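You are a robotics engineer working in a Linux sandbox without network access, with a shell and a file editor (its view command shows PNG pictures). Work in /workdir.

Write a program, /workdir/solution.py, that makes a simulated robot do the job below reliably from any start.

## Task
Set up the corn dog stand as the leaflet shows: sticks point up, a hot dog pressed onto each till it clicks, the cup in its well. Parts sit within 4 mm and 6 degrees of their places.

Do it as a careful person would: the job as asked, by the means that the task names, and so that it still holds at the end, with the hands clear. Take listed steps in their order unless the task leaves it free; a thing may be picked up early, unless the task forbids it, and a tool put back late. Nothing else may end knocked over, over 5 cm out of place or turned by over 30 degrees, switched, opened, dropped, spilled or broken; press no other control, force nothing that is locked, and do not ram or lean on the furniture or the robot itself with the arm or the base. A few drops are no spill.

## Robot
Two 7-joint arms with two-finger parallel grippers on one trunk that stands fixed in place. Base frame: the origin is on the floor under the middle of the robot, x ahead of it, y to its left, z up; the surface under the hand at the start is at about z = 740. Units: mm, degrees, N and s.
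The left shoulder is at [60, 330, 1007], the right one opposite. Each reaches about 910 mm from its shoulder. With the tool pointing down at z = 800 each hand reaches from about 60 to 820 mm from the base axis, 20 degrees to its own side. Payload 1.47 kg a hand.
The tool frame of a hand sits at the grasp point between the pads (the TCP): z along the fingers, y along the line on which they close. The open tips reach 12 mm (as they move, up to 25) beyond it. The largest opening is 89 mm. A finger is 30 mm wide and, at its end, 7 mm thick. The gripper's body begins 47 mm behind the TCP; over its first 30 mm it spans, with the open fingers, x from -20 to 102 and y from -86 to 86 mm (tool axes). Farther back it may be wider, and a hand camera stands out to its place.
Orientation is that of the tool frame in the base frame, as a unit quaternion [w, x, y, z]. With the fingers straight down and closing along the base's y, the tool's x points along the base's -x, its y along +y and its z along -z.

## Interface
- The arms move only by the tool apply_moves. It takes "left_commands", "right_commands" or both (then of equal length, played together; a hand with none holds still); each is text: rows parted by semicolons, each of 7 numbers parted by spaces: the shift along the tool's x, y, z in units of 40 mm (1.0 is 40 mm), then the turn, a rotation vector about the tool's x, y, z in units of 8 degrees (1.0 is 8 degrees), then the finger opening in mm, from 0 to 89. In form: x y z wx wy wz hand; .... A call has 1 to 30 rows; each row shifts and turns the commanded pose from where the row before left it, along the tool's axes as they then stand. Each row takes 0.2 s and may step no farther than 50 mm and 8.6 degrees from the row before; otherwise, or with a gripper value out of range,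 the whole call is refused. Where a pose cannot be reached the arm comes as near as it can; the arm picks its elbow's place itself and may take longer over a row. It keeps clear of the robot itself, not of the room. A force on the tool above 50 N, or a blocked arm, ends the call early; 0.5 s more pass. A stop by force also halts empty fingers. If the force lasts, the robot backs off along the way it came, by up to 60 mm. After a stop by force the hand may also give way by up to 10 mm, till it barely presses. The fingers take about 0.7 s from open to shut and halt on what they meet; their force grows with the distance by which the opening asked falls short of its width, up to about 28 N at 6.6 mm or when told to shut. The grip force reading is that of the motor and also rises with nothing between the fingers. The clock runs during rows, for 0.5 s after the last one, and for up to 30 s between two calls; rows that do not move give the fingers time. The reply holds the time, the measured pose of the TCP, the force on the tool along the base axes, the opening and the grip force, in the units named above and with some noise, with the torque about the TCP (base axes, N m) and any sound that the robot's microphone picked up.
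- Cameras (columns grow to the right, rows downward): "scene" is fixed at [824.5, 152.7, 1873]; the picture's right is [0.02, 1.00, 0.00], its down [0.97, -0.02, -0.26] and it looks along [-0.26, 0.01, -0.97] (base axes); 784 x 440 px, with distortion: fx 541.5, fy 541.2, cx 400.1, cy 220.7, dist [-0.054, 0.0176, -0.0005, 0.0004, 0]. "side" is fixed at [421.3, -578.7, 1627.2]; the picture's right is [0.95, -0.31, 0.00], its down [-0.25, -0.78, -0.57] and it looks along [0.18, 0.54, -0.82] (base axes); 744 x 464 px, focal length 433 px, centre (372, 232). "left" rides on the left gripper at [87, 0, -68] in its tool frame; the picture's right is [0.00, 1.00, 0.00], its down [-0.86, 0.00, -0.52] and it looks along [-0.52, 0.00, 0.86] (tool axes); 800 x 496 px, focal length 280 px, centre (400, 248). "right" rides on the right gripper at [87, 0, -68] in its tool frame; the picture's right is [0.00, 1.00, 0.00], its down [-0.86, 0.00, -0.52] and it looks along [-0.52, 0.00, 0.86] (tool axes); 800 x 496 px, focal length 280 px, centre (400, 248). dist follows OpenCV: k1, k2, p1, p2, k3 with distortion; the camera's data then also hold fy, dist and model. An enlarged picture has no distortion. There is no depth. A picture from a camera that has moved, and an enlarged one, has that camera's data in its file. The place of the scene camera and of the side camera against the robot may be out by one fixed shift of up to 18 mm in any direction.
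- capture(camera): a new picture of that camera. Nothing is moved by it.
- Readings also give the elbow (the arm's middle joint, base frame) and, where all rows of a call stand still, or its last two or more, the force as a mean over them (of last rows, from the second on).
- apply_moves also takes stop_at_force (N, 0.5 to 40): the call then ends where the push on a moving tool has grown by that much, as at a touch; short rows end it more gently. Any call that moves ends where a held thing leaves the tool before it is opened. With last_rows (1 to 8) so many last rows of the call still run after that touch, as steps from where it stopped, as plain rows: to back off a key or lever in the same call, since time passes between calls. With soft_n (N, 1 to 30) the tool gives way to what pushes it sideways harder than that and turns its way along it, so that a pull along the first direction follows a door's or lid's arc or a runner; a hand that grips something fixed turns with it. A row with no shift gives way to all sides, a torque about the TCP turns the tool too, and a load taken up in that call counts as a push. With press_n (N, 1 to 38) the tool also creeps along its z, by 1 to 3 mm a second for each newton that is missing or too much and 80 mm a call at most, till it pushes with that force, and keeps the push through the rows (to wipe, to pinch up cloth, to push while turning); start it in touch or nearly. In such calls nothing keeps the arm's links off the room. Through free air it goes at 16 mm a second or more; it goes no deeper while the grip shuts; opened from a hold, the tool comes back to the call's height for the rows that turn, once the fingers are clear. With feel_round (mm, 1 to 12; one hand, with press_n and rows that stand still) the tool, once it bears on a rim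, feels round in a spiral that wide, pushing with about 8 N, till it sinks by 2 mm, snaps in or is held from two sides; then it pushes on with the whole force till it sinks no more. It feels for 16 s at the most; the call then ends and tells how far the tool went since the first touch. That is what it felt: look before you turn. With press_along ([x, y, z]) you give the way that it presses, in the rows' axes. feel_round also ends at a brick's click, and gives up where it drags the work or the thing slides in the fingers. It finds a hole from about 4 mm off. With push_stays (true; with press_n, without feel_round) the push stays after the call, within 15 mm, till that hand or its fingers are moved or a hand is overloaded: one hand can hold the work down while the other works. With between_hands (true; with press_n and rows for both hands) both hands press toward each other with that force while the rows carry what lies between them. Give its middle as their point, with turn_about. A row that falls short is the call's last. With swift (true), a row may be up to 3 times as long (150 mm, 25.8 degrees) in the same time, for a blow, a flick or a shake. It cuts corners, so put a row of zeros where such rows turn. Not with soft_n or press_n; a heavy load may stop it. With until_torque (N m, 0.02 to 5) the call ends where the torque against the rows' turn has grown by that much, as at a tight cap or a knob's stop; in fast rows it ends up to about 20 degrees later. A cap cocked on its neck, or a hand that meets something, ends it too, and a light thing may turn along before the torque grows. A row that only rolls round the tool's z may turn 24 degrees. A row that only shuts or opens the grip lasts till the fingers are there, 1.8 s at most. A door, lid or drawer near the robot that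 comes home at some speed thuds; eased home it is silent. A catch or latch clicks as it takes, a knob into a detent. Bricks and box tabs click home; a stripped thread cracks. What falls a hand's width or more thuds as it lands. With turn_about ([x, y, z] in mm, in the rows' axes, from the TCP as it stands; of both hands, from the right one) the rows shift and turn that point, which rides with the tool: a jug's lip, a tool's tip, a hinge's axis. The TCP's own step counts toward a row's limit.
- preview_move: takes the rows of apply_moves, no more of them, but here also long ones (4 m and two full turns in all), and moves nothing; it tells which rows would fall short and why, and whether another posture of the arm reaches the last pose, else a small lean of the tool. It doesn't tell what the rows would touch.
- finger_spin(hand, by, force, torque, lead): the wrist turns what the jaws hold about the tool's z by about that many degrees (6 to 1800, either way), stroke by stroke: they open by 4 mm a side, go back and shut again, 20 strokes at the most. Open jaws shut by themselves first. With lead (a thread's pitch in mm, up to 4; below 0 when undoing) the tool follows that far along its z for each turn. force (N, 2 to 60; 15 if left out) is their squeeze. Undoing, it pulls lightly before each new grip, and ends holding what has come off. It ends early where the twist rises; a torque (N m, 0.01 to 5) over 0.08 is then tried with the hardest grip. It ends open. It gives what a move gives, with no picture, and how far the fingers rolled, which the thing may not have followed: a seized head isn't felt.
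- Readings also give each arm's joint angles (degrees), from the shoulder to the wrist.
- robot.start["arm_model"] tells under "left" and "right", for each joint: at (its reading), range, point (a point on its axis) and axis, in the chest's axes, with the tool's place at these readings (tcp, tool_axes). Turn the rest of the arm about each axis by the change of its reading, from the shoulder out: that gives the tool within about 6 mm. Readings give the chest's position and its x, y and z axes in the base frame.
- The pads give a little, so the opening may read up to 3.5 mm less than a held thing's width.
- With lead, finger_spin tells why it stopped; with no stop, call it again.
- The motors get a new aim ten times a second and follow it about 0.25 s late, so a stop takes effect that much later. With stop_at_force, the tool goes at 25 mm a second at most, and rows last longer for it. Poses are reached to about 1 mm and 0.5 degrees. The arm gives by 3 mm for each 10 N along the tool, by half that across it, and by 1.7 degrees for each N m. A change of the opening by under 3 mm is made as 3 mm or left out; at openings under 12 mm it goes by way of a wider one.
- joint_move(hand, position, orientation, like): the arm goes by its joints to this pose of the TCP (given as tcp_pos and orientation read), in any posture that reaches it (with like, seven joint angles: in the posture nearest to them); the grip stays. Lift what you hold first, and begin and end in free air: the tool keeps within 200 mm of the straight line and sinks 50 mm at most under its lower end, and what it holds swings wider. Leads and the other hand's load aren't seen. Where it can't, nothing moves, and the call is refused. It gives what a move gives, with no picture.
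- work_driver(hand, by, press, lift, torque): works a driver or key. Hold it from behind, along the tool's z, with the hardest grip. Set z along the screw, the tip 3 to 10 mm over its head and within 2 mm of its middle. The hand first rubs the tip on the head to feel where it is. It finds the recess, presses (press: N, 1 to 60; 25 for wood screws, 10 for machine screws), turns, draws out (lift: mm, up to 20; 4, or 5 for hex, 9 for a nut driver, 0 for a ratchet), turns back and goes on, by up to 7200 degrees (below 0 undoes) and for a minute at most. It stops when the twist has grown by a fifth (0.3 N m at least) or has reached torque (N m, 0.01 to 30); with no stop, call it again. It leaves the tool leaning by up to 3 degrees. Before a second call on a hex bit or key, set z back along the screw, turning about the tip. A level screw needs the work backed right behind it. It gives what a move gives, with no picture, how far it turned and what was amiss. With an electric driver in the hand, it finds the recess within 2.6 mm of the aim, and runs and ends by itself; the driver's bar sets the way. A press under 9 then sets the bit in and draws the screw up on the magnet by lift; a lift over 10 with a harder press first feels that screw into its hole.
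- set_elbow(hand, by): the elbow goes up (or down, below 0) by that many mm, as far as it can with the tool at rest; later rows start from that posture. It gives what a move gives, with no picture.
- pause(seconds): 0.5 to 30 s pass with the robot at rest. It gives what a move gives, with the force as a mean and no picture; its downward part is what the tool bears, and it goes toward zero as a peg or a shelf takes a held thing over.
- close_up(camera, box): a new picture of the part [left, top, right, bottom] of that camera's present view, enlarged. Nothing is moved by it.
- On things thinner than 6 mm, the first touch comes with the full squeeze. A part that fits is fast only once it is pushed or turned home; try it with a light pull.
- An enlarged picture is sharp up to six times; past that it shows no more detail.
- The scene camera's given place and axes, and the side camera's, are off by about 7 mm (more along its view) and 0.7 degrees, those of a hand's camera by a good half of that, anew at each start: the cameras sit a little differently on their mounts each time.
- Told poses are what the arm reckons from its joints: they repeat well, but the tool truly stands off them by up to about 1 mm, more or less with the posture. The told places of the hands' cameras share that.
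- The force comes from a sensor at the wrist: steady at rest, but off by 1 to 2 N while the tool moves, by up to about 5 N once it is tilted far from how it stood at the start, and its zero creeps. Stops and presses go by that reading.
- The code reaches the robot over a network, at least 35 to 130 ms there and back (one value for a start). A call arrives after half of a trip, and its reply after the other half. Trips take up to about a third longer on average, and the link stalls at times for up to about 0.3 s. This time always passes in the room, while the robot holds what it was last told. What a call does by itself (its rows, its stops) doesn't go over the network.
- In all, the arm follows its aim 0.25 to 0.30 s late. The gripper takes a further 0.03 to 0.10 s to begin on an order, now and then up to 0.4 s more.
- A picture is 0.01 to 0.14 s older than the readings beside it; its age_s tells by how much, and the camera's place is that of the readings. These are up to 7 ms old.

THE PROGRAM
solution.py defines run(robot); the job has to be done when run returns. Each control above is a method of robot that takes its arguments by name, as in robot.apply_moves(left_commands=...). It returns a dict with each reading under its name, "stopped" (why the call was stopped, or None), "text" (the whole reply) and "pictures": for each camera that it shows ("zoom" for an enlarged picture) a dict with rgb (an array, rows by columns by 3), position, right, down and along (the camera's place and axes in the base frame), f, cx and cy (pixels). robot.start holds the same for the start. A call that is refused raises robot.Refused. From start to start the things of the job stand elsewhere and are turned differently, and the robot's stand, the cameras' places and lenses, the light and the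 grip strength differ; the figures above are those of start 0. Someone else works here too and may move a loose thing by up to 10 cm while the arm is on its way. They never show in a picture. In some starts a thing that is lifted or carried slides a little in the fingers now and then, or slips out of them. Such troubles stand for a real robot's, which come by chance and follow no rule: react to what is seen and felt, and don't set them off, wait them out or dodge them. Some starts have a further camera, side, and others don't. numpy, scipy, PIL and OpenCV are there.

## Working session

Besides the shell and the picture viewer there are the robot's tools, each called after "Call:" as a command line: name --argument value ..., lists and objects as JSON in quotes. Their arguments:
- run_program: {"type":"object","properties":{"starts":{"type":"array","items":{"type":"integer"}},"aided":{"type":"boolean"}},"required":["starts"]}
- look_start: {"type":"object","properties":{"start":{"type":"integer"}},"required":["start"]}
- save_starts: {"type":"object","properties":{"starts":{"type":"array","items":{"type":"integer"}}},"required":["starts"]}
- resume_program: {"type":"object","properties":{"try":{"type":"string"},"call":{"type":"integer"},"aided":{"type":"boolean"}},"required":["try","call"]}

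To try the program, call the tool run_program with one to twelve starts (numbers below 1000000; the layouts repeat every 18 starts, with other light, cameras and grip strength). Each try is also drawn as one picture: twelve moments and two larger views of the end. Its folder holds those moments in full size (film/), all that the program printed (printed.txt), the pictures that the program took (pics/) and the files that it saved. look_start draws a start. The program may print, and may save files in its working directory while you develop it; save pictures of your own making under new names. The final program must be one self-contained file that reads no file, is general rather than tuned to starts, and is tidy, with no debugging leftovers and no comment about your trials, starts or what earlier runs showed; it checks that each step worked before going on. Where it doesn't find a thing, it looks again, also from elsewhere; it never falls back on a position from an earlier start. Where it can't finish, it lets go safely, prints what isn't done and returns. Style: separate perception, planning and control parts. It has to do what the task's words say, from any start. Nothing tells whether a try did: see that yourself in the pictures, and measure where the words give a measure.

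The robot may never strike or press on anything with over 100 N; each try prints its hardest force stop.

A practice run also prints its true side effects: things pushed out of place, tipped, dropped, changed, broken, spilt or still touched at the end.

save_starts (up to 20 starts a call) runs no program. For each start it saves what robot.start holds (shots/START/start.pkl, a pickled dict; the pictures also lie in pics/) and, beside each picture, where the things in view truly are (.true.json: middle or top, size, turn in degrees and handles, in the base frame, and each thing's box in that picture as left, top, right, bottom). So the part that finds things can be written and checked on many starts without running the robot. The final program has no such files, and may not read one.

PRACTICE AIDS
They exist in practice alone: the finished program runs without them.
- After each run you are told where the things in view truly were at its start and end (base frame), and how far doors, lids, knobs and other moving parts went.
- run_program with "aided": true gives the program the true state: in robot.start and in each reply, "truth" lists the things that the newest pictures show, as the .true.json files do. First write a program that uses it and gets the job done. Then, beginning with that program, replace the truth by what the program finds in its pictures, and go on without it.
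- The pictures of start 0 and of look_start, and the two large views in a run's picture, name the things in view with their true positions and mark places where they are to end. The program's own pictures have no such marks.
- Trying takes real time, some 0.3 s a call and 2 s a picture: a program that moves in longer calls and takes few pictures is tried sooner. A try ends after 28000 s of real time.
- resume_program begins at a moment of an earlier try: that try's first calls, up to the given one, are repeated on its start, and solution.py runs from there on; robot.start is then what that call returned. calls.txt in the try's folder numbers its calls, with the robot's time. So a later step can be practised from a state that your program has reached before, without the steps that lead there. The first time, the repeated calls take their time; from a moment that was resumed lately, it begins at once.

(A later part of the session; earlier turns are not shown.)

```bash
cd /workdir && cat src/g_job2.py
```

```text
class Job(Workplace):
    """Sets the parts in, one by one, and checks each step."""

    def do(self):
        self.persist(self.get_bearings)
        for _ in range(40):
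            if not self.persist(self.do_next):
                return
        raise Unfinished("the parts don't stay in their places")

    def do_next(self):
        """Do the step that is due, the far places first; False if there is none."""
        self.examine("stand")
        for kind, number in self.scene.stand:
            if kind is HOT_DOG and (kind, number) not in self.pressed:
                self.press_home(number)
                return True
        for kind in (STICK, HOT_DOG, CUP):
            if vacant := self.scene.vacant(kind):
                shoulder = self.arms.models[HAND_FOR[kind]].points[0]
                self.set_in(kind, max(vacant, key=lambda n: np.linalg.norm(self.scene.goal(kind, n).foot - shoulder)))
                if not any(map(self.scene.vacant, PLACES)):
                    self.examined.discard("stand")      # the finished stand is looked over once more
                return True
        return False

    def persist(self, step, *arguments):
        """Do the step; after a setback, empty the hands, look at the table again and do it anew."""
        for attempt in range(TRIES):
            self.wary = attempt in (3, 4)
            try:
                if attempt:
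                    self.empty_hands()
                    self.survey()
                return step(*arguments)
            except Setback as setback:
                print(f"Setback: {setback}.")
        raise Unfinished("a step failed again and again")

    def set_in(self, kind, number):
        """Bring a part of this kind to its place."""
        hand = self.fetch(kind, number)
        for attempt, ahead in enumerate((0.0, 0.0, -2.5, 2.5)):
            stroke, view = self.bring_near(hand, number)
            found, steady = check_in_hand(view, self.held(hand), self.arms.pose(hand))
            side_views = [] if steady and not attempt else [self.look_from_side(hand)]
            if not side_views:
                self.hold(hand, found)
            elif self.measure_load(hand, view, *side_views) > 3.0:
                stroke, view = self.bring_near(hand, number)
            if kind is HOT_DOG:
                is_in = self.press_on(hand, number, stroke, [view, *map(self.tied_to_block, side_views)], ahead)
            else:
                is_in = self.lower_in(hand, number, stroke)
            if is_in:
                return
        self.examined.discard("stand")
        raise Setback(f"the {kind.name} doesn't go in")

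    # ---- what the hands hold --------------------------------------------------------

    def has_load(self, hand):
        width = 2 * self.loads[hand].kind.radius
        return abs(self.arms.width(hand) - width) < 1.2 + 0.12 * width

    def held(self, hand):
        """The part in this hand, in the base frame."""
        if not self.has_load(hand):
            raise Setback(f"the {self.loads[hand].kind.name} isn't in the fingers")
        return self.loads[hand].moved(self.arms.pose(hand))

    def hold(self, hand, part):
        self.loads[hand] = part.moved(self.arms.pose(hand).inverse())

    def let_go(self, hand, way_out):
        self.arms.fingers(hand, self.loads.pop(hand).kind.opening)
        self.arms.move(hand, self.arms.pose(hand).shifted(way_out))

    def empty_hands(self):
        """Put down what the hands hold; a part that was lost over its place counts as there till that is seen."""
        for hand, load in list(self.loads.items()):
            if self.has_load(hand):
                self.put_aside(hand)
                continue
            tool = self.arms.pose(hand)
            self.let_go(hand, -Planner.BACK_OFF * tool.R[:, 2])
            self.examined.discard(load.kind)
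            for number in self.scene.vacant(load.kind):
                goal = self.scene.goal(load.kind, number)
                if np.linalg.norm(level(tool.to_base(load.foot) - goal.foot)) < 20.0:
                    self.scene.stand[load.kind, number] = goal
                    self.examined.discard("stand")

    def put_aside(self, hand):
        """Put the held part down where it can be taken anew."""
        kind = self.loads[hand].kind
        self.park(other_hand(hand))
        stroke = self.begin(hand, lambda: self.planner.set_down(hand, self.loads[hand], None))
        if stroke is None:
            raise Unfinished(f"there is no place to put the {kind.name} down")
        _, above, down, away = stroke.poses
        self.arms.move(hand, above)
        if self.arms.move(hand, down.shifted(8.0 * UP), stop_at=4.0):
            self.arms.move(hand, down.shifted(-8.0 * (kind is CUP) * UP), 2.0, stop_at=3.0)
        part = self.held(hand)
        self.let_go(hand, away.p - down.p)
        self.scene.loose.append(Part(CUP, level(part.foot) + self.scene.table_z * UP, UP) if kind is CUP else part)
        self.examined.discard(kind)

    # ---- taking ---------------------------------------------------------------------

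    def either_hand(self, kind, plan):
        """The hand for which plan gives the better stroke, and that stroke or None."""
        usual = HAND_FOR[kind]
        self.park(other_hand(usual))
        stroke = plan(usual)
        if stroke is None or stroke.cost > 3.0:
            self.park(usual)
            other = plan(other_hand(usual))
            if other and (stroke is None or other.cost + 1.5 < stroke.cost):
                return other_hand(usual), other
        return usual, stroke

    def fetch(self, kind, number):
        """Take a part of this kind, first moving it to a better place if need be; gives the hand that holds it."""
        for _ in range(6):
            self.examine("block", kind)
            if hand := self.take_or_move(kind, self.scene.goal(kind, number)):
                return hand
        raise Setback(f"the {kind.name} can't be taken so that it can be set in")

    def take_or_move(self, kind, goal):
        """Take a part so that it can be set in, and give the hand; or only move it to where that is easier."""
        parts = sorted(self.scene.loose_of(kind), key=lambda part: part.middle[0])
        if not parts:
            self.examined.discard(kind)
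            raise Setback(f"no loose {kind.name} is to be seen")
        for in_notch in (False, True):      # strays first, while the stand leaves the most room
            group = [part for part in parts if self.scene.in_notch(part) == in_notch]
            for target, part in itertools.product((goal, None), group):
                hand, stroke = self.either_hand(kind, lambda hand: self.planner.transfer(hand, part, target))
                if stroke:
                    self.take(hand, part, stroke)
                    return hand if target else self.put_aside(hand)
            if kind is not CUP and any(map(self.dislodge, group)):
                return None
        raise Unfinished(f"neither hand can take a {kind.name}")

    def dislodge(self, rod):
        """Push a rod that can't be taken where it lies toward a place where it can; False if there is no way to."""
        for shift in self.planner.escapes(rod):
            hand, stroke = self.either_hand(rod.kind, lambda hand: self.planner.shove(hand, rod, shift))
            if stroke:
                self.shove(hand, rod, stroke)
                return True
        return False

    def shove(self, hand, rod, stroke):
        arms, (hover, behind, pushed, lifted) = self.arms, stroke.poses
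        self.park(other_hand(hand))
        arms.fingers(hand, 0.0)
        self.travel(hand, stroke.posture, hover)
        self.examined -= {rod.kind, "block"}
        feel = Planner.TOUCH_DOWN * UP * (rod.kind is STICK)
        if not (arms.move(hand, behind.shifted(6.0 * UP), stop_at=4.0)
                and arms.move(hand, behind.shifted(-feel), 1.0, stop_at=3.0)):
            behind = behind.shifted((arms.pose(hand).p[2] + 1.0 - behind.p[2]) * UP)
            arms.move(hand, behind, loaded=True)
        arms.move(hand, pushed.shifted((behind.p[2] - pushed.p[2]) * UP), 5.0, stop_at=4.0)
        arms.move(hand, arms.pose(hand).shifted(lifted.p - pushed.p))

    def take(self, hand, part, stroke):
        arms, kind = self.arms, part.kind
        self.park(other_hand(hand))
        arms.fingers(hand, 89.0 if kind is CUP else kind.opening)
        self.travel(hand, stroke.posture, stroke.poses[0])
        view = self.cameras.look(hand)
        self.examined.discard(kind)      # till the part is safely in the fingers
        found = measure_cup([view], part, 5.0) if kind is CUP else measure_lying(view, part, 5.0)
        if not found or found.distance_to(part) > 6.0:
            raise Setback(f"the {kind.name} isn't where it was")
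        hover, grasp, lifted = (part.motion_to(found) @ pose for pose in stroke.poses)
        arms.move(hand, hover)
        if not arms.move(hand, grasp, stop_at=4.0) and np.linalg.norm(arms.pose(hand).p - grasp.p) > 5.5:
            arms.move(hand, hover)
            raise Setback(f"the fingers met something on their way to the {kind.name}")
        arms.fingers(hand, 0.0)
        self.hold(hand, found.gripped(arms.pose(hand)))
        if not self.has_load(hand):
            self.let_go(hand, hover.p - grasp.p)
            raise Setback(f"the fingers missed the {kind.name}")
        self.examined.add(kind)
        self.scene.loose.remove(part)
        self.hold(hand, check_in_hand(self.cameras.look(hand), self.held(hand), arms.pose(hand))[0])
        arms.move(hand, lifted)
        self.held(hand)

    # ---- carrying -------------------------------------------------------------------

    def bring_near(self, hand, number):
        """Carry the held part near to its place: the stroke that sets it in, and the view from there."""
        load = self.loads[hand]
        stroke = self.begin(hand, lambda: self.planner.set_down(hand, load, self.scene.goal(load.kind, number)))
        if stroke is None:
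            raise Setback(f"the {load.kind.name} can't be set in as it is held")
        view = self.cameras.look(hand)
        self.locate_block(view)
        return stroke, view

    def look_from_side(self, hand):
        """The other hand's view of the part that this one holds."""
        across, helper = self.arms.pose(hand).R[:, 1], other_hand(hand)
        view = self.look_at(helper, self.held(hand).at(50.0), 230.0,
                            looking([oblique(way * across, 70) for way in (1, -1)]))
        self.park(helper)
        return view

    def measure_load(self, hand, own_view, side_view):
        """Note how the part sits in the hand; gives how far it has moved."""
        tool, part = self.arms.pose(hand), self.held(hand)
        side_view = self.tied_to_block(side_view).among(self.scene.parts())
        if part.kind is STICK:      # it isn't to be mistaken for one that stands behind it
            side_view = side_view.without(*(part_solid(other, 1.5) for other in self.scene.stand.values()))
        found = measure_in_hand(own_view, side_view, part, tool)
        if found is None:
            raise Setback(f"the {part.kind.name} can't be made out in the fingers")
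        self.hold(hand, found)
        return found.distance_to(part)

    # ---- setting in -----------------------------------------------------------------

    def lower_in(self, hand, number, stroke):
        """Lower the stick into its hole, or the cup into its well, feeling for the opening; True if it is in."""
        arms, kind = self.arms, self.loads[hand].kind
        goal, depth, direction = self.scene.goal(kind, number), ENGAGEMENT[kind], facing(stroke.poses[2])
        seated = pose_for(self.loads[hand], goal, direction)
        for ahead, aside in TAPS:
            trial = seated.shifted(ahead * direction + aside * np.cross(UP, direction))
            touched = (arms.move(hand, trial.shifted((depth + 5.0) * UP), 5.0, stop_at=4.0)
                       and not arms.move(hand, trial.shifted(-12.0 * UP), 2.5, stop_at=5.0))
            if touched and self.held(hand).foot[2] < goal.foot[2] + depth - 15.0:
                self.let_go(hand, stroke.poses[3].p - stroke.poses[2].p)
                self.confirm(hand, kind, number)
                return True
            arms.move_to_height(hand, seated.p[2] + depth + (12.0 if touched else 20.0))
            if not touched:
                break
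        return False

    def confirm(self, hand, kind, number):
        """See that the part that was let go stands in its place; if that isn't plain, the stand is looked over."""
        found = self.measure_placed(kind, number, [self.cameras.look(hand)])
        self.scene.stand[kind, number] = found or self.scene.goal(kind, number)
        if not found:
            self.examined.discard("stand")

    def press_on(self, hand, number, stroke, views, ahead):
        """Slip the hot dog over its stick's point and press it down; True if it is on the stick."""
        arms, scene, load = self.arms, self.scene, self.loads[hand]
        goal, stick, direction = scene.goal(HOT_DOG, number), scene.stand[STICK, number], facing(stroke.poses[2])
        seated = pose_for(load, goal, direction)
        above = seated.shifted((ENGAGEMENT[HOT_DOG] + 20.0) * UP)
        views = [self.among_parts(view, but=stick) for view in views]
        arms.move(hand, above)
        views.append(self.among_parts(self.cameras.look(hand), but=stick))
        stick = measure_standing(views, scene.goal(STICK, number), scene.block) or stick
        on_point = pose_for(load, Part(HOT_DOG, stick.head + ahead * direction, UP), direction)
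        clicks = arms.clicks
        is_down = (arms.move(hand, on_point.shifted(8.0 * UP), 5.0, stop_at=3.0)
                   and arms.move(hand, on_point.shifted(-16.0 * UP), 4.0, stop_at=3.0)
                   and not arms.move(hand, seated.shifted(-10.0 * UP), 4.0, stop_at=4.0)
                   and self.held(hand).foot[2] < goal.foot[2] + 30.0)
        push = (Push.CLICKED if arms.clicks > clicks
                else arms.push_till_click(hand, seated, (20.0, 28.0)) if is_down else Push.MET_NOTHING)
        if push is Push.MET_NOTHING:
            arms.move_to_height(hand, above.p[2])
            return False
        if push is Push.CLICKED:
            self.pressed.add((HOT_DOG, number))
        scene.stand[HOT_DOG, number] = goal
        arms.move(hand, seated.shifted((arms.pose(hand).p[2] + 1.5 - seated.p[2]) * UP), loaded=True)
        self.let_go(hand, stroke.poses[3].p - stroke.poses[2].p)
        return True

    def press_home(self, number):
        """Press on the top of a hot dog that is on its stick but hasn't clicked."""
        self.examine("block")
        arms, known = self.arms, self.scene.stand[HOT_DOG, number]
        hand, stroke = self.either_hand(HOT_DOG, lambda hand: self.planner.top_press(hand, known))
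        if stroke is None:
            raise Unfinished("a hot dog that hasn't clicked is out of reach")
        self.park(other_hand(hand))
        arms.fingers(hand, 0.0)
        self.travel(hand, stroke.posture, stroke.poses[0])
        self.locate_block(self.cameras.look(hand))
        _, above, touch = (known.motion_to(self.scene.stand[HOT_DOG, number]) @ pose for pose in stroke.poses)
        arms.move(hand, above)
        touched = not arms.move(hand, touch.shifted(-12.0 * UP), 2.5, stop_at=4.0)
        push = arms.push_till_click(hand, touch, (20.0, 28.0, 34.0)) if touched else Push.MET_NOTHING
        arms.move_to_height(hand, above.p[2])
        if push is Push.MET_NOTHING:
            self.examined.discard("stand")
            raise Setback("the fingers didn't come down on the hot dog")
        if push is Push.RESISTED:
            print("A hot dog is pressed down as hard as is safe, but no click was heard.")
        self.pressed.add((HOT_DOG, number))

    # ---- the end --------------------------------------------------------------------

    def withdraw(self):
        self.empty_hands()
        self.park(*HANDS)

    def undone(self):
        counts = [f"{len(self.scene.vacant(kind))} {kind.name}(s)" for kind in PLACES]
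        unpressed = sum(place[0] is HOT_DOG and place not in self.pressed for place in self.scene.stand)
        return f"Not set in: {', '.join(counts)}; not pressed home: {unpressed} hot dog(s)"


def run(robot):
    job = Job(robot)
    try:
        job.do()
        print("The stand is set up.")
    except (Unfinished, robot.Refused) as reason:
        print(f"Not finished: {reason}. {job.undone()}.")
    try:
        job.withdraw()
    except (Setback, Unfinished, robot.Refused) as reason:
        print(f"The hands couldn't be drawn clear: {reason}.")
```

```bash
cd /workdir && cat src/d_plan2.py
```

```text
# In the order of preference: how far the fingers lean toward a part's foot (degrees), and how far
# from its foot they hold it.
LEANS = {STICK: (40, 32, 47, 24, 16, 9), HOT_DOG: (40, 32, 47, 24, 16, 9), CUP: (60, 70, 50, 40, 80, 30, 20, 90, 10)}
GRIP_DISTANCES = {STICK: (95, 85, 75), HOT_DOG: (72, 62, 80)}
ENGAGEMENT = {STICK: HOLE_DEPTH, HOT_DOG: STICK.length - HOLE_DEPTH - HOT_DOG_RISE, CUP: WELL_DEPTH}
# Ways to let the camera see the block past a held part: the fingers' least lean, and a step back and aside.
PEEKS = {STICK: [(40, 0, 0)], HOT_DOG: [(40, 90, 30), (52, 55, 30), (65, 20, 30)], CUP: [(40, 0, 0)]}
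SLIDE = {STICK: 15.0, HOT_DOG: 10.0, CUP: 35.0}      # room left under a carried part, for it may slide down
SHOVE_TURNS = np.radians([(tilt, yaw, roll) for tilt in (0, 5, 10, 18, 36, 52)
                          for yaw in range(0, 360, 45 if tilt else 360) for roll in (0, 90, 180, 270)])
VIEW_AXES = [turn(UP * yaw) @ turn([0.0, np.pi - tilt, 0.0]) @ turn(UP * roll)
             for tilt in np.radians([8, 22, 36, 50, 62, 74]) for yaw in np.radians(np.arange(0, 360, 20))
             for roll in np.radians(np.arange(0, 360, 45))]


@dataclass
class Stroke:
    """A run of straight tool moves, and the posture in which to begin it."""
    cost: float
    poses: list
    posture: np.ndarray
    load: Part = None       # the part in the tool frame


def grasp_pose(part, approach, lean, distance, depth):
    """The tool across the part, leaning so that its fingers and its camera face the part's foot.

    The part's axis crosses the tool's at that distance from the foot and that depth beyond the TCP.
    """
    z_axis = np.cos(lean) * approach - np.sin(lean) * part.axis
    axes = axes_from(z_axis, -np.cos(lean) * part.axis - np.sin(lean) * approach)
    return Pose(part.at(distance) - depth * z_axis, axes)


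def pose_for(load, goal, direction):
    """The tool pose that brings the held part to the goal, with the fingers facing that way."""
    in_tool = axes_from(load.axis, np.cross([0.0, 1.0, 0.0], load.axis))
    axes = axes_from(goal.axis, direction) @ in_tool.T
    return Pose(goal.foot - axes @ load.foot, axes)


def facing(tool):
    """The level way in which the fingers of a tool face that holds an upright part."""
    way = unit(np.cross(UP, tool.R[:, 1]))
    return way * np.sign(way @ (tool.R[:, 2] - tool.R[:, 0]))


def lean_of(load):
    """How far the fingers lean toward the foot of the part that they hold."""
    return angle_between(load.axis, UP) - np.pi / 2


def between(start, end, count):
    return [start.shifted(share * (end.p - start.p)) for share in np.linspace(0, 1, count)]


def shortfall(value, wanted):
    return max(1.0 - float(value) / wanted, 0.0)


def cramped(room):
    """The cost of working with so little room round the hand."""
    return 5.0 * shortfall(room, 7.0) ** 2 + 1.5 * shortfall(room, 22.0)


class Planner:
    """Chooses grasps, ways of setting a part in, and paths between them."""

    HOVER = 60.0            # from where a grasp is approached
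    TOUCH_DOWN = 3.5        # how much lower the fingers are sent where they have to feel for the ground
    LIFT = 60.0
    BACK_OFF = 55.0

    def __init__(self, scene, models, posture_of):
        self.scene, self.models, self.posture_of = scene, models, posture_of
        self.shunned = {hand: [] for hand in HANDS}

    # ---- postures -----------------------------------------------------------------

    def shun(self, hand, posture):
        """Plan without this posture for as long as the other arm stands as it does now."""
        self.shunned[hand].append((posture, self.posture_of(other_hand(hand))))

    def _body_clearance(self, hand, postures, obstacles, opening=40.0, load=None):
        """The least gap of the arm to the room, and of arm and hand to the rest of the robot."""
        model, other = self.models[hand], other_hand(hand)
        links, link_radii = model.link_balls(postures)
        gap = obstacles.clearance(links[:, 3:], link_radii[3:])
        for shunned, beside in self.shunned[hand]:
            if np.abs(beside - self.posture_of(other)).max() < 0.1:
                gap = np.minimum(gap, 3.0 * (np.degrees(np.abs(postures - shunned).max(1)) - 8.0))
        centres, radii = loaded_hand_balls(opening, load)
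        bulky = (radii > 15) | (np.arange(len(radii)) % 6 == 0)
        centres, radii = centres[bulky], radii[bulky]
        tcp, axes, _, _ = model.forward(postures)
        gripper = tcp[:, None] + centres @ axes.transpose(0, 2, 1)
        their_links, their_radii = self.models[other].link_balls(self.posture_of(other))
        their_hand = self.models[other].pose(self.posture_of(other)).to_base([[0, 0, -30], [30, 0, -110]])
        theirs = np.vstack([their_links[0], their_hand])
        their_radii = np.append(their_radii, [90.0, 90.0])

        def gaps(a, a_radii, b, b_radii):
            distance = np.linalg.norm(a[:, :, None] - b[:, None], axis=3)
            return (distance - a_radii[:, None] - b_radii).min((1, 2))

        moving, moving_radii = np.hstack([links[:, 3:], gripper]), np.append(link_radii[3:], radii)
        return np.minimum.reduce([gap, gaps(moving, moving_radii, theirs[None], their_radii) - ARMS_APART,
                                  gaps(gripper, radii, links[:, :8], link_radii[:8]),
                                  gaps(links[:, 8:], link_radii[8:], links[:, :3], link_radii[:3])])

    def best_stroke(self, hand, options, obstacles, near=None, limit=24):
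        """Of (cost, poses, load) options, the cheapest that the arm can follow; None if none."""
        model = self.models[hand]
        options = [(cost + max(map(model.overreach, poses)), poses, load) for cost, poses, load in options]
        options = sorted((option for option in options if option[0] < np.inf), key=lambda option: option[0])
        near = self.posture_of(hand) if near is None else near
        best = None
        for first in range(0, len(options), limit):
            batch = options[first:first + limit]
            if best and best.cost <= batch[0][0] + 0.5:
                break
            seeds = np.stack([np.vstack([near, model.seeds(poses[0], 13)]) for _, poses, _ in batch])
            count = seeds.shape[1]
            postures = seeds.reshape(-1, 7)
            worst, path = np.zeros(len(postures)), []
            for step in range(len(batch[0][1])):
                tcp = np.repeat([poses[step].p for _, poses, _ in batch], count, 0)
                axes = np.repeat([poses[step].R for _, poses, _ in batch], count, 0)
                postures, reached = model.solve(tcp, axes, postures, 10 if path else 25)
                reached &= self._body_clearance(hand, postures, obstacles) > 5.0
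                if path:
                    reached &= np.abs(postures - path[-1]).max(1) < np.radians(45)
                worst = np.maximum(worst, np.where(reached, model.strain(postures), np.inf))
                path.append(postures)
            costs = (np.repeat([cost for cost, _, _ in batch], count) + worst
                     + 0.04 * ((path[0] - near) ** 2).sum(1))
            index = int(np.argmin(costs))
            if costs[index] < (best.cost if best else np.inf):
                _, poses, load = batch[index // count]
                best = Stroke(costs[index], poses, path[0][index], load)
        return best

    # ---- looking ------------------------------------------------------------------

    def viewpoint(self, hand, mount, target, distance, cost_of):
        """A stroke to where the hand's camera sees the target; cost_of rates a pose of the camera."""
        to_tool, options = mount.inverse(), []
        for stretch, axes in itertools.product((1.0, 1.25), VIEW_AXES):
            camera = Pose(target - stretch * distance * (axes[:, 2] - 0.15 * axes[:, 1]), axes)
            tool = camera @ to_tool
            if not self.models[hand].overreach(tool):
                options.append((cost_of(camera) + 3.0 * (stretch - 1.0), [tool], None))
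        options = sorted(options, key=lambda option: option[0])[:500]
        obstacles = Obstacles(self.scene)
        gaps = obstacles.hand_clearance([poses[0] for _, poses, _ in options], 89.0) if options else []
        return self.best_stroke(hand, [option for option, gap in zip(options, gaps) if gap > 35.0], obstacles)

    # ---- moving a part to its goal ------------------------------------------------

    def transfer(self, hand, part, goal):
        """The stroke that takes the part so that it can be set down, with the cost of both; None if none."""
        best = None
        for rank, options in enumerate(self.grasps(part, anyhow=goal is None)):
            if best and best.cost < 0.25 * rank + 1.0:
                break
            take = self.best_stroke(hand, options, Obstacles(self.scene))
            if down := take and self.set_down(hand, take.load, goal, [part], take.posture):
                take.cost += 0.25 * rank + down.cost
                best = take if not best or take.cost < best.cost else best
        return best

    def grasps(self, part, anyhow):
        """Batches of ways to take the part, the best first; anyhow, a rod may be held at any place and lean."""
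        kind = part.kind
        if kind is CUP:
            return (self.cup_options(part, lean) for lean in np.radians(LEANS[CUP]))
        if not anyhow:
            return (self.take_options(part, part, lean, GRIP_DISTANCES[kind]) for lean in np.radians(LEANS[kind]))
        distances = kind.length * (0.5 + np.array([0.0, 0.13, -0.13, 0.26, -0.26, 0.39, -0.39]))
        return (self.take_options(part, faced, lean, distances)
                for lean in np.radians([30, 0, 55]) for faced in (part, part.reversed()))

    def set_down(self, hand, load, goal, without=(), near=None):
        """A stroke [near, above, down, away] that brings the held part to its goal.

        With no goal it brings it to a free place from which it is easily taken again.
        """
        obstacles = Obstacles(self.scene, without)
        if goal:
            options = self.seat_options(load, goal, obstacles)
        elif load.kind is CUP:
            options = [(cost + extra, poses, load) for extra, spot in self.free_spots(obstacles)
                       for cost, poses, _ in self.seat_options(load, Part(CUP, spot, UP), obstacles)]
        else:
            options = self.notch_options(load, obstacles)
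        return self.best_stroke(hand, options, obstacles, near)

    def top_press(self, hand, part):
        """A stroke [near, above, touch] by which the shut fingertips' lower edge comes down on a part's head."""
        obstacles, options = Obstacles(self.scene, without=[part]), []
        for lean, direction in itertools.product(np.radians([75, 60, 45]), self._directions()):
            axes = grasp_pose(part, direction, lean, 0.0, 0.0).R
            touch = Pose(part.head - axes @ [13.0, 0.0, finger_reach(0.0)], axes)
            above = touch.shifted(20.0 * UP)
            near = above.shifted(-110.0 * np.cos(lean) * direction)
            room = obstacles.hand_clearance([near, above, touch.shifted(-6.0 * UP)], 0.0).min()
            if room > 1.5:
                options.append((np.cos(lean) + cramped(room), [near, above, touch], None))
        return self.best_stroke(hand, options, obstacles)

    def _directions(self):
        """Level ways for the fingers to face."""
        return [self.scene.block.R @ heading(yaw) for yaw in np.radians(np.arange(0, 360, 10))]

    def take_options(self, part, faced, lean, distances):
        """Ways to take a lying part, leaning toward the foot of faced: (cost, [hover, grasp, lifted], load)."""
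        obstacles, kind = Obstacles(self.scene, without=[part]), part.kind
        down = unit(part.axis * part.axis[2] - UP)
        side = np.cross(part.axis, down)
        tip = finger_reach(kind.opening)
        overlaps = np.array([13.5, 12.0, 10.5, 9.0, 7.5, 6.0] + [4.5, 3.0, 1.8] * bool(lean == 0))
        corner = 15.0 * np.sin(lean) - 3.5 * (np.sin(lean) + np.cos(lean) - 1)
        depths = tip - (overlaps - corner) / np.cos(lean)
        options = []
        for roll in np.radians([0, -8, 8, -16, 16, -24, 24, -32, 32, -40, 40]):
            approach = np.cos(roll) * down + np.sin(roll) * side
            for preference, distance in enumerate(distances):
                poses = [grasp_pose(faced, approach, lean, distance, depth) for depth in depths]
                gaps = obstacles.hand_clearance(poses, kind.opening)
                fitting = np.flatnonzero((gaps >= np.minimum(2.4, 0.35 * overlaps)) & (depths < tip + 1))
                if not len(fitting):
                    continue
                grasp, overlap = poses[fitting[0]], overlaps[fitting[0]]
                hover, lifted = grasp.shifted(-self.HOVER * approach), grasp.shifted(self.LIFT * UP)
                way_in = obstacles.hand_clearance(between(grasp, hover, 6), kind.opening)
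                way_out = obstacles.hand_clearance(between(grasp, lifted, 6), 2 * kind.radius)
                if min(way_in.min(), way_out.min()) < min(way_in[0], 2.0) - 0.1:
                    continue
                room = min(way_in[3:].min(), way_out[3:].min())
                cost = (0.15 * preference + 3.0 * roll ** 2 + 5.0 * shortfall(overlap, 13.0) ** 2
                        + 3.0 * shortfall(room, 16.0))
                felt = grasp.shifted(self.TOUCH_DOWN * approach * (overlap < 4.0))
                options.append((float(cost), [hover, felt, lifted], part.moved(grasp.inverse())))
        return options

    def cup_options(self, cup, lean):
        """Ways to take the standing cup near its rim."""
        obstacles, options = Obstacles(self.scene, without=[cup]), []
        for yaw in np.radians(np.arange(0, 360, 15)):
            grasp = grasp_pose(cup, heading(yaw), lean, CUP.length - 28.0, 2.0)
            hover, lifted = grasp.shifted(self.HOVER * UP), grasp.shifted(self.LIFT * UP)
            room = obstacles.hand_clearance(between(grasp, hover, 3), 89.0).min()
            if room > 4.0:
                options.append((3.0 * shortfall(room, 25.0), [hover, grasp, lifted], cup.moved(grasp.inverse())))
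        return options

    def seat_options(self, load, goal, obstacles):
        """Ways to lower the held part onto its goal: (cost, [near, above, seated, away], load)."""
        kind, block, options = load.kind, self.scene.block, []
        for direction in self._directions():
            seated = pose_for(load, goal, direction)
            above = seated.shifted((ENGAGEMENT[kind] + 20.0) * UP)
            away = seated.shifted(self.BACK_OFF * (UP if kind is CUP else unit(0.35 * UP - direction)))
            room = min(obstacles.hand_clearance(between(seated, above, 4), 2 * kind.radius).min(),
                       obstacles.hand_clearance(between(seated, away, 4), kind.opening).min())
            if room < 1.5:
                continue
            left = np.cross(UP, direction)
            hidden_by_row = kind is HOT_DOG and abs(direction @ block.R[:, 1]) < 0.3
            for lean, back, aside in PEEKS[kind]:
                pitch = max(np.radians(lean) - lean_of(load), 0.0)
                shift = np.copysign(aside, left @ (block.p - goal.foot)) * left - back * direction
                near = Pose(above.p + shift + SLIDE[kind] * UP, turn(pitch * left) @ above.R)
                way_in = obstacles.hand_clearance(between(above, near, 4), 2 * kind.radius, load)
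                if way_in.min() > min(room, 10.0, way_in[0]) - 1.0:
                    cost = cramped(room) + 0.7 * hidden_by_row + 0.3 * pitch
                    options.append((cost, [near, above, seated, away], load))
        return options

    def surely_table(self):
        """The outline round the things on the table."""
        scene = self.scene
        corners = [box_solid(pose, [tray.length, tray.width, 0.0]) for tray, pose in scene.trays.items()]
        corners += [box_solid(scene.block, BLOCK_SIZE), box_solid(scene.leaflet, [0.0, LEAFLET_WIDTH, 0.0])]
        return cv2.convexHull(np.vstack(corners)[:, :2].astype(np.float32))

    def free_spots(self, obstacles):
        """Places for the cup between the other things, near the robot's middle: (cost, place)."""
        scene, surely_table, spots = self.scene, self.surely_table(), []
        for spot in at_height(TABLE_GRID[::10, ::10].reshape(-1, 2), scene.table_z):
            if cv2.pointPolygonTest(surely_table, tuple(spot[:2]), True) > CUP.radius + 5.0:
                room = obstacles.distances(spot + np.outer([5.0, 70.0, 130.0], UP)).min()
                if room > CUP.radius + 20.0:
                    cost = np.linalg.norm(spot[:2] - [520.0, 0.0]) / 150 + 2.0 * shortfall(room, 110.0)
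                    spots.append((float(cost), spot))
        return sorted(spots, key=lambda spot: spot[0])[:4]

    def notch_options(self, load, obstacles):
        """Ways to lay the held rod into a free notch of its tray."""
        kind, tray = load.kind, TRAY_OF[load.kind]
        pose, options = self.scene.trays[tray], []
        for offset, way in itertools.product(NOTCH_OFFSETS, (1, -1)):
            middle, axis = pose.to_base([offset, 0.0, tray.part_height]), way * pose.R[:, 1]
            goal = Part(kind, middle - axis * kind.length / 2, axis)
            if any(np.linalg.norm(other.at(np.linspace(0, other.kind.length, 16))[:, None] - part_balls(goal)[0],
                                  axis=2).min() < 25.0 for other in obstacles.parts):
                continue
            for drop in (0.0, 3.0, 6.0, 10.0, 15.0):
                down = pose_for(load, goal, -UP).shifted(drop * UP)
                above = down.shifted(self.LIFT * UP)
                if obstacles.hand_clearance(between(down, above, 6), kind.opening).min() > 0.5:
                    options.append((drop / 4, [above, above, down, above], load))
                    break
        return options

    # ---- freeing a rod that can't be taken where it lies ---------------------------

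    def escapes(self, rod):
        """Level shifts that bring the rod to where a hand can take it, the shortest first."""
        scene, obstacles = self.scene, Obstacles(self.scene, without=[rod])
        along, (centres, radii) = unit(level(rod.axis)), part_balls(rod)
        ways = [sign * way for way in (np.cross(UP, along), along) for sign in (1, -1)]
        nearest = min(rod.middle[0], self.surely_table()[:, 0, 0].min() + 15.0)      # to the table's edge
        for length, way in itertools.product((25.0, 50.0, 85.0, 120.0, 155.0, 200.0, 260.0), ways):
            swept = centres + np.multiply.outer(np.linspace(0.0, length, 20), way)[:, None]
            gaps = obstacles.clearance(swept, radii)
            moved = Part(rod.kind, rod.foot + length * way, rod.axis)
            if gaps.min() < min(gaps[0], 0.0) - 1.5 or moved.middle[0] < nearest:
                continue
            if gaps[-1] > 3.0:      # nothing bears it there
                height = scene.resting_height(rod.kind, moved.middle)
                moved = Part(rod.kind, level(moved.foot) + height * UP, along)
            then = replace(scene, loose=[moved if part is rod else part for part in scene.loose])
            if any(Planner(then, self.models, self.posture_of).transfer(hand, moved, None) for hand in HANDS):
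                yield length * way

    def shove(self, hand, rod, shift):
        """A stroke [hover, behind, pushed, lifted] by which the shut fingertips push the rod by this shift."""
        obstacles = Obstacles(self.scene, without=[rod])
        around_rod = Obstacles(Scene(table_z=self.scene.table_z - 50.0, loose=[rod]))
        way, (centres, radii), radius, options = unit(shift), hand_balls(0.0), rod.kind.radius, []
        contact = rod.middle - np.round(way @ rod.axis) * rod.axis * rod.kind.length / 2
        sideways, tips_z = np.cross(UP, way), contact[2] - min(radius - 1.0, 6.0)
        for tilt, yaw, roll in SHOVE_TURNS:
            axes = turn(UP * (bearing(way) + yaw)) @ turn([0.0, np.pi - tilt, 0.0]) @ turn(UP * roll)
            bottoms = centres @ axes[2] - radii
            edge = centres[bottoms < bottoms.min() + 0.8 * radius] @ axes.T
            centred = Pose(level(contact - edge.mean(0)) + (tips_z - bottoms.min()) * UP, axes)
            half = np.ptp(edge @ sideways) / 2 + 2.0
            for aside in half * np.array([0.0, 0.5, -0.5, 0.8, -0.8, 1.0, -1.0]):
                tries = [centred.shifted(aside * sideways - back * way) for back in np.arange(0.0, 46.0, 3.0)]
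                behind = tries[np.argmax(around_rod.hand_clearance(tries, 0.0) > 3.0)]
                pushed = behind.shifted(shift + 4.0 * way)
                hover, lifted = behind.shifted(-self.HOVER * axes[:, 2]), pushed.shifted(-self.HOVER * axes[:, 2])
                course = between(hover, behind, 4) + between(behind, pushed, 8) + between(pushed, lifted, 4)
                if (behind is not tries[0]
                        and obstacles.hand_clearance([pose.shifted(2.0 * UP) for pose in course], 0.0).min() > 1.2):
                    options.append((tilt + abs(aside / half) + 2.0 / half, [hover, behind, pushed, lifted], None))
                    break
        return self.best_stroke(hand, options, obstacles)

    # ---- paths --------------------------------------------------------------------

    def way_out(self, hand, pose, posture, opening, load):
        """The stroke straight out of a tight place; None if the hand has room there, or no such way."""
        obstacles, back, strokes = Obstacles(self.scene), -pose.R[:, 2], []
        room = obstacles.hand_clearance([pose], opening, load)[0]
        if room > TRANSIT_CLEARANCE / 2:
            return None
        for direction in [UP, back, unit(UP + back), *(unit(UP + heading(yaw)) for yaw in np.arange(8) * np.pi / 4)]:
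            poses = between(pose, pose.shifted(210.0 * direction), 36)
            gaps = obstacles.hand_clearance(poses, opening, load)
            end = np.argmax(gaps > 2 * TRANSIT_CLEARANCE)
            postures, reached = self.models[hand].solve(poses[end].p, pose.R, posture)
            if end and reached[0] and gaps[:end].min() > min(room, 3.0) - 0.5:
                strokes.append(Stroke(end, [poses[end]], postures[0]))
        return min(strokes, key=lambda stroke: stroke.cost, default=None)

    def path(self, hand, goal, opening, load=None):
        """Postures through which the arm gets to the goal posture in the clear; None if none."""
        model, start = self.models[hand], self.posture_of(hand)
        obstacles = Obstacles(self.scene)
        nodes = [start, goal, *self._detours(model, start), *self._detours(model, goal)]
        nodes += self._detours(model, (start + goal) / 2)
        nodes = np.array(nodes)
        room = np.minimum(self._gaps(hand, nodes, obstacles, opening, load), TRANSIT_CLEARANCE + 4)
        usable = [i for i in range(len(nodes)) if i < 2 or room[i] > TRANSIT_CLEARANCE]
        lengths = np.linalg.norm(nodes[:, None] - nodes, axis=2) + 0.4
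        routes = [[0, 1]] + [[0, i, 1] for i in usable[2:]]
        routes += [[0, i, j, 1] for i in usable[2:] for j in usable[2:] if i != j]
        routes.sort(key=lambda route: sum(lengths[i, j] for i, j in zip(route, route[1:])))
        verdicts = {}
        for route in routes:
            legs = list(zip(route, route[1:]))
            if not all(verdicts.get(leg, True) for leg in legs):
                continue
            for i, j in legs:
                if (i, j) not in verdicts:
                    verdicts[i, j] = self._leg_is_clear(hand, nodes[i], nodes[j], room[i], room[j],
                                                        obstacles, opening, load)
                if not verdicts[i, j]:
                    break
            else:
                return [step for i, j in legs for step in self._short_legs(model, nodes[i], nodes[j], load)]
        return None

    @staticmethod
    def _detours(model, posture):
        """Postures that hold the tool higher, or drawn back, from where this one holds it."""
        pose = model.pose(posture)
        back, home = -pose.R[:, 2], unit((model.points[0] - pose.p) * [1, 1, 0])
        shifts = np.array([60 * UP, 130 * UP, 210 * UP, 300 * UP, 80 * back, 80 * back + 110 * UP,
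                           120 * home + 120 * UP, 200 * home + 240 * UP])
        found, reached = model.solve(pose.p + shifts, pose.R, np.tile(posture, (len(shifts), 1)))
        return list(found[reached])

    def _gaps(self, hand, postures, obstacles, opening, load):
        tcp, axes, _, _ = self.models[hand].forward(postures)
        poses = [Pose(p, R) for p, R in zip(tcp, axes)]
        return np.minimum(obstacles.hand_clearance(poses, opening, load),
                          self._body_clearance(hand, postures, obstacles, opening, load))

    def _leg_is_clear(self, hand, start, end, start_room, end_room, obstacles, opening, load):
        count = int(np.abs(end - start).sum() / np.radians(2.5)) + 4
        postures = np.linspace(start, end, count)
        tcp = self.models[hand].forward(postures)[0]
        from_start = np.linalg.norm(tcp - tcp[0], axis=1)
        from_end = np.linalg.norm(tcp - tcp[-1], axis=1)
        wanted = TRANSIT_CLEARANCE + 0.1 * np.minimum(from_start, from_end).clip(0, 150)
        for room, distance in ((start_room, from_start), (end_room, from_end)):     # less round a tight end
            wanted = np.minimum(wanted, room - 2.0 - 0.15 * max(room, 0.0) + 0.1 * (distance - 25.0).clip(0))
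        return all((self._gaps(hand, postures[part], obstacles, opening, load) >= wanted[part]).all()
                   for part in (slice(None, None, 6), slice(None)))

    def _short_legs(self, model, start, end, load):
        """Split a leg until the tool keeps near the direct way, as a joint move asks."""
        tcp, axes, _, _ = model.forward(np.linspace(start, end, 21))
        bulge = np.linalg.norm(tcp - np.linspace(tcp[0], tcp[-1], 21), axis=1).max()
        sag = min(tcp[0, 2], tcp[-1, 2]) - tcp[:, 2].min()
        turns = Rotation.from_matrix(axes[0].T @ axes)
        direct = Rotation.from_rotvec(np.linspace(np.zeros(3), turns[-1].as_rotvec(), 21))
        wobble = (direct.inv() * turns).magnitude().max()
        if bulge < 140.0 and sag < 30.0 and (load is None or wobble < np.radians(4.5)):
            return [end]
        middle = (start + end) / 2
        return self._short_legs(model, start, middle, load) + self._short_legs(model, middle, end, load)
```

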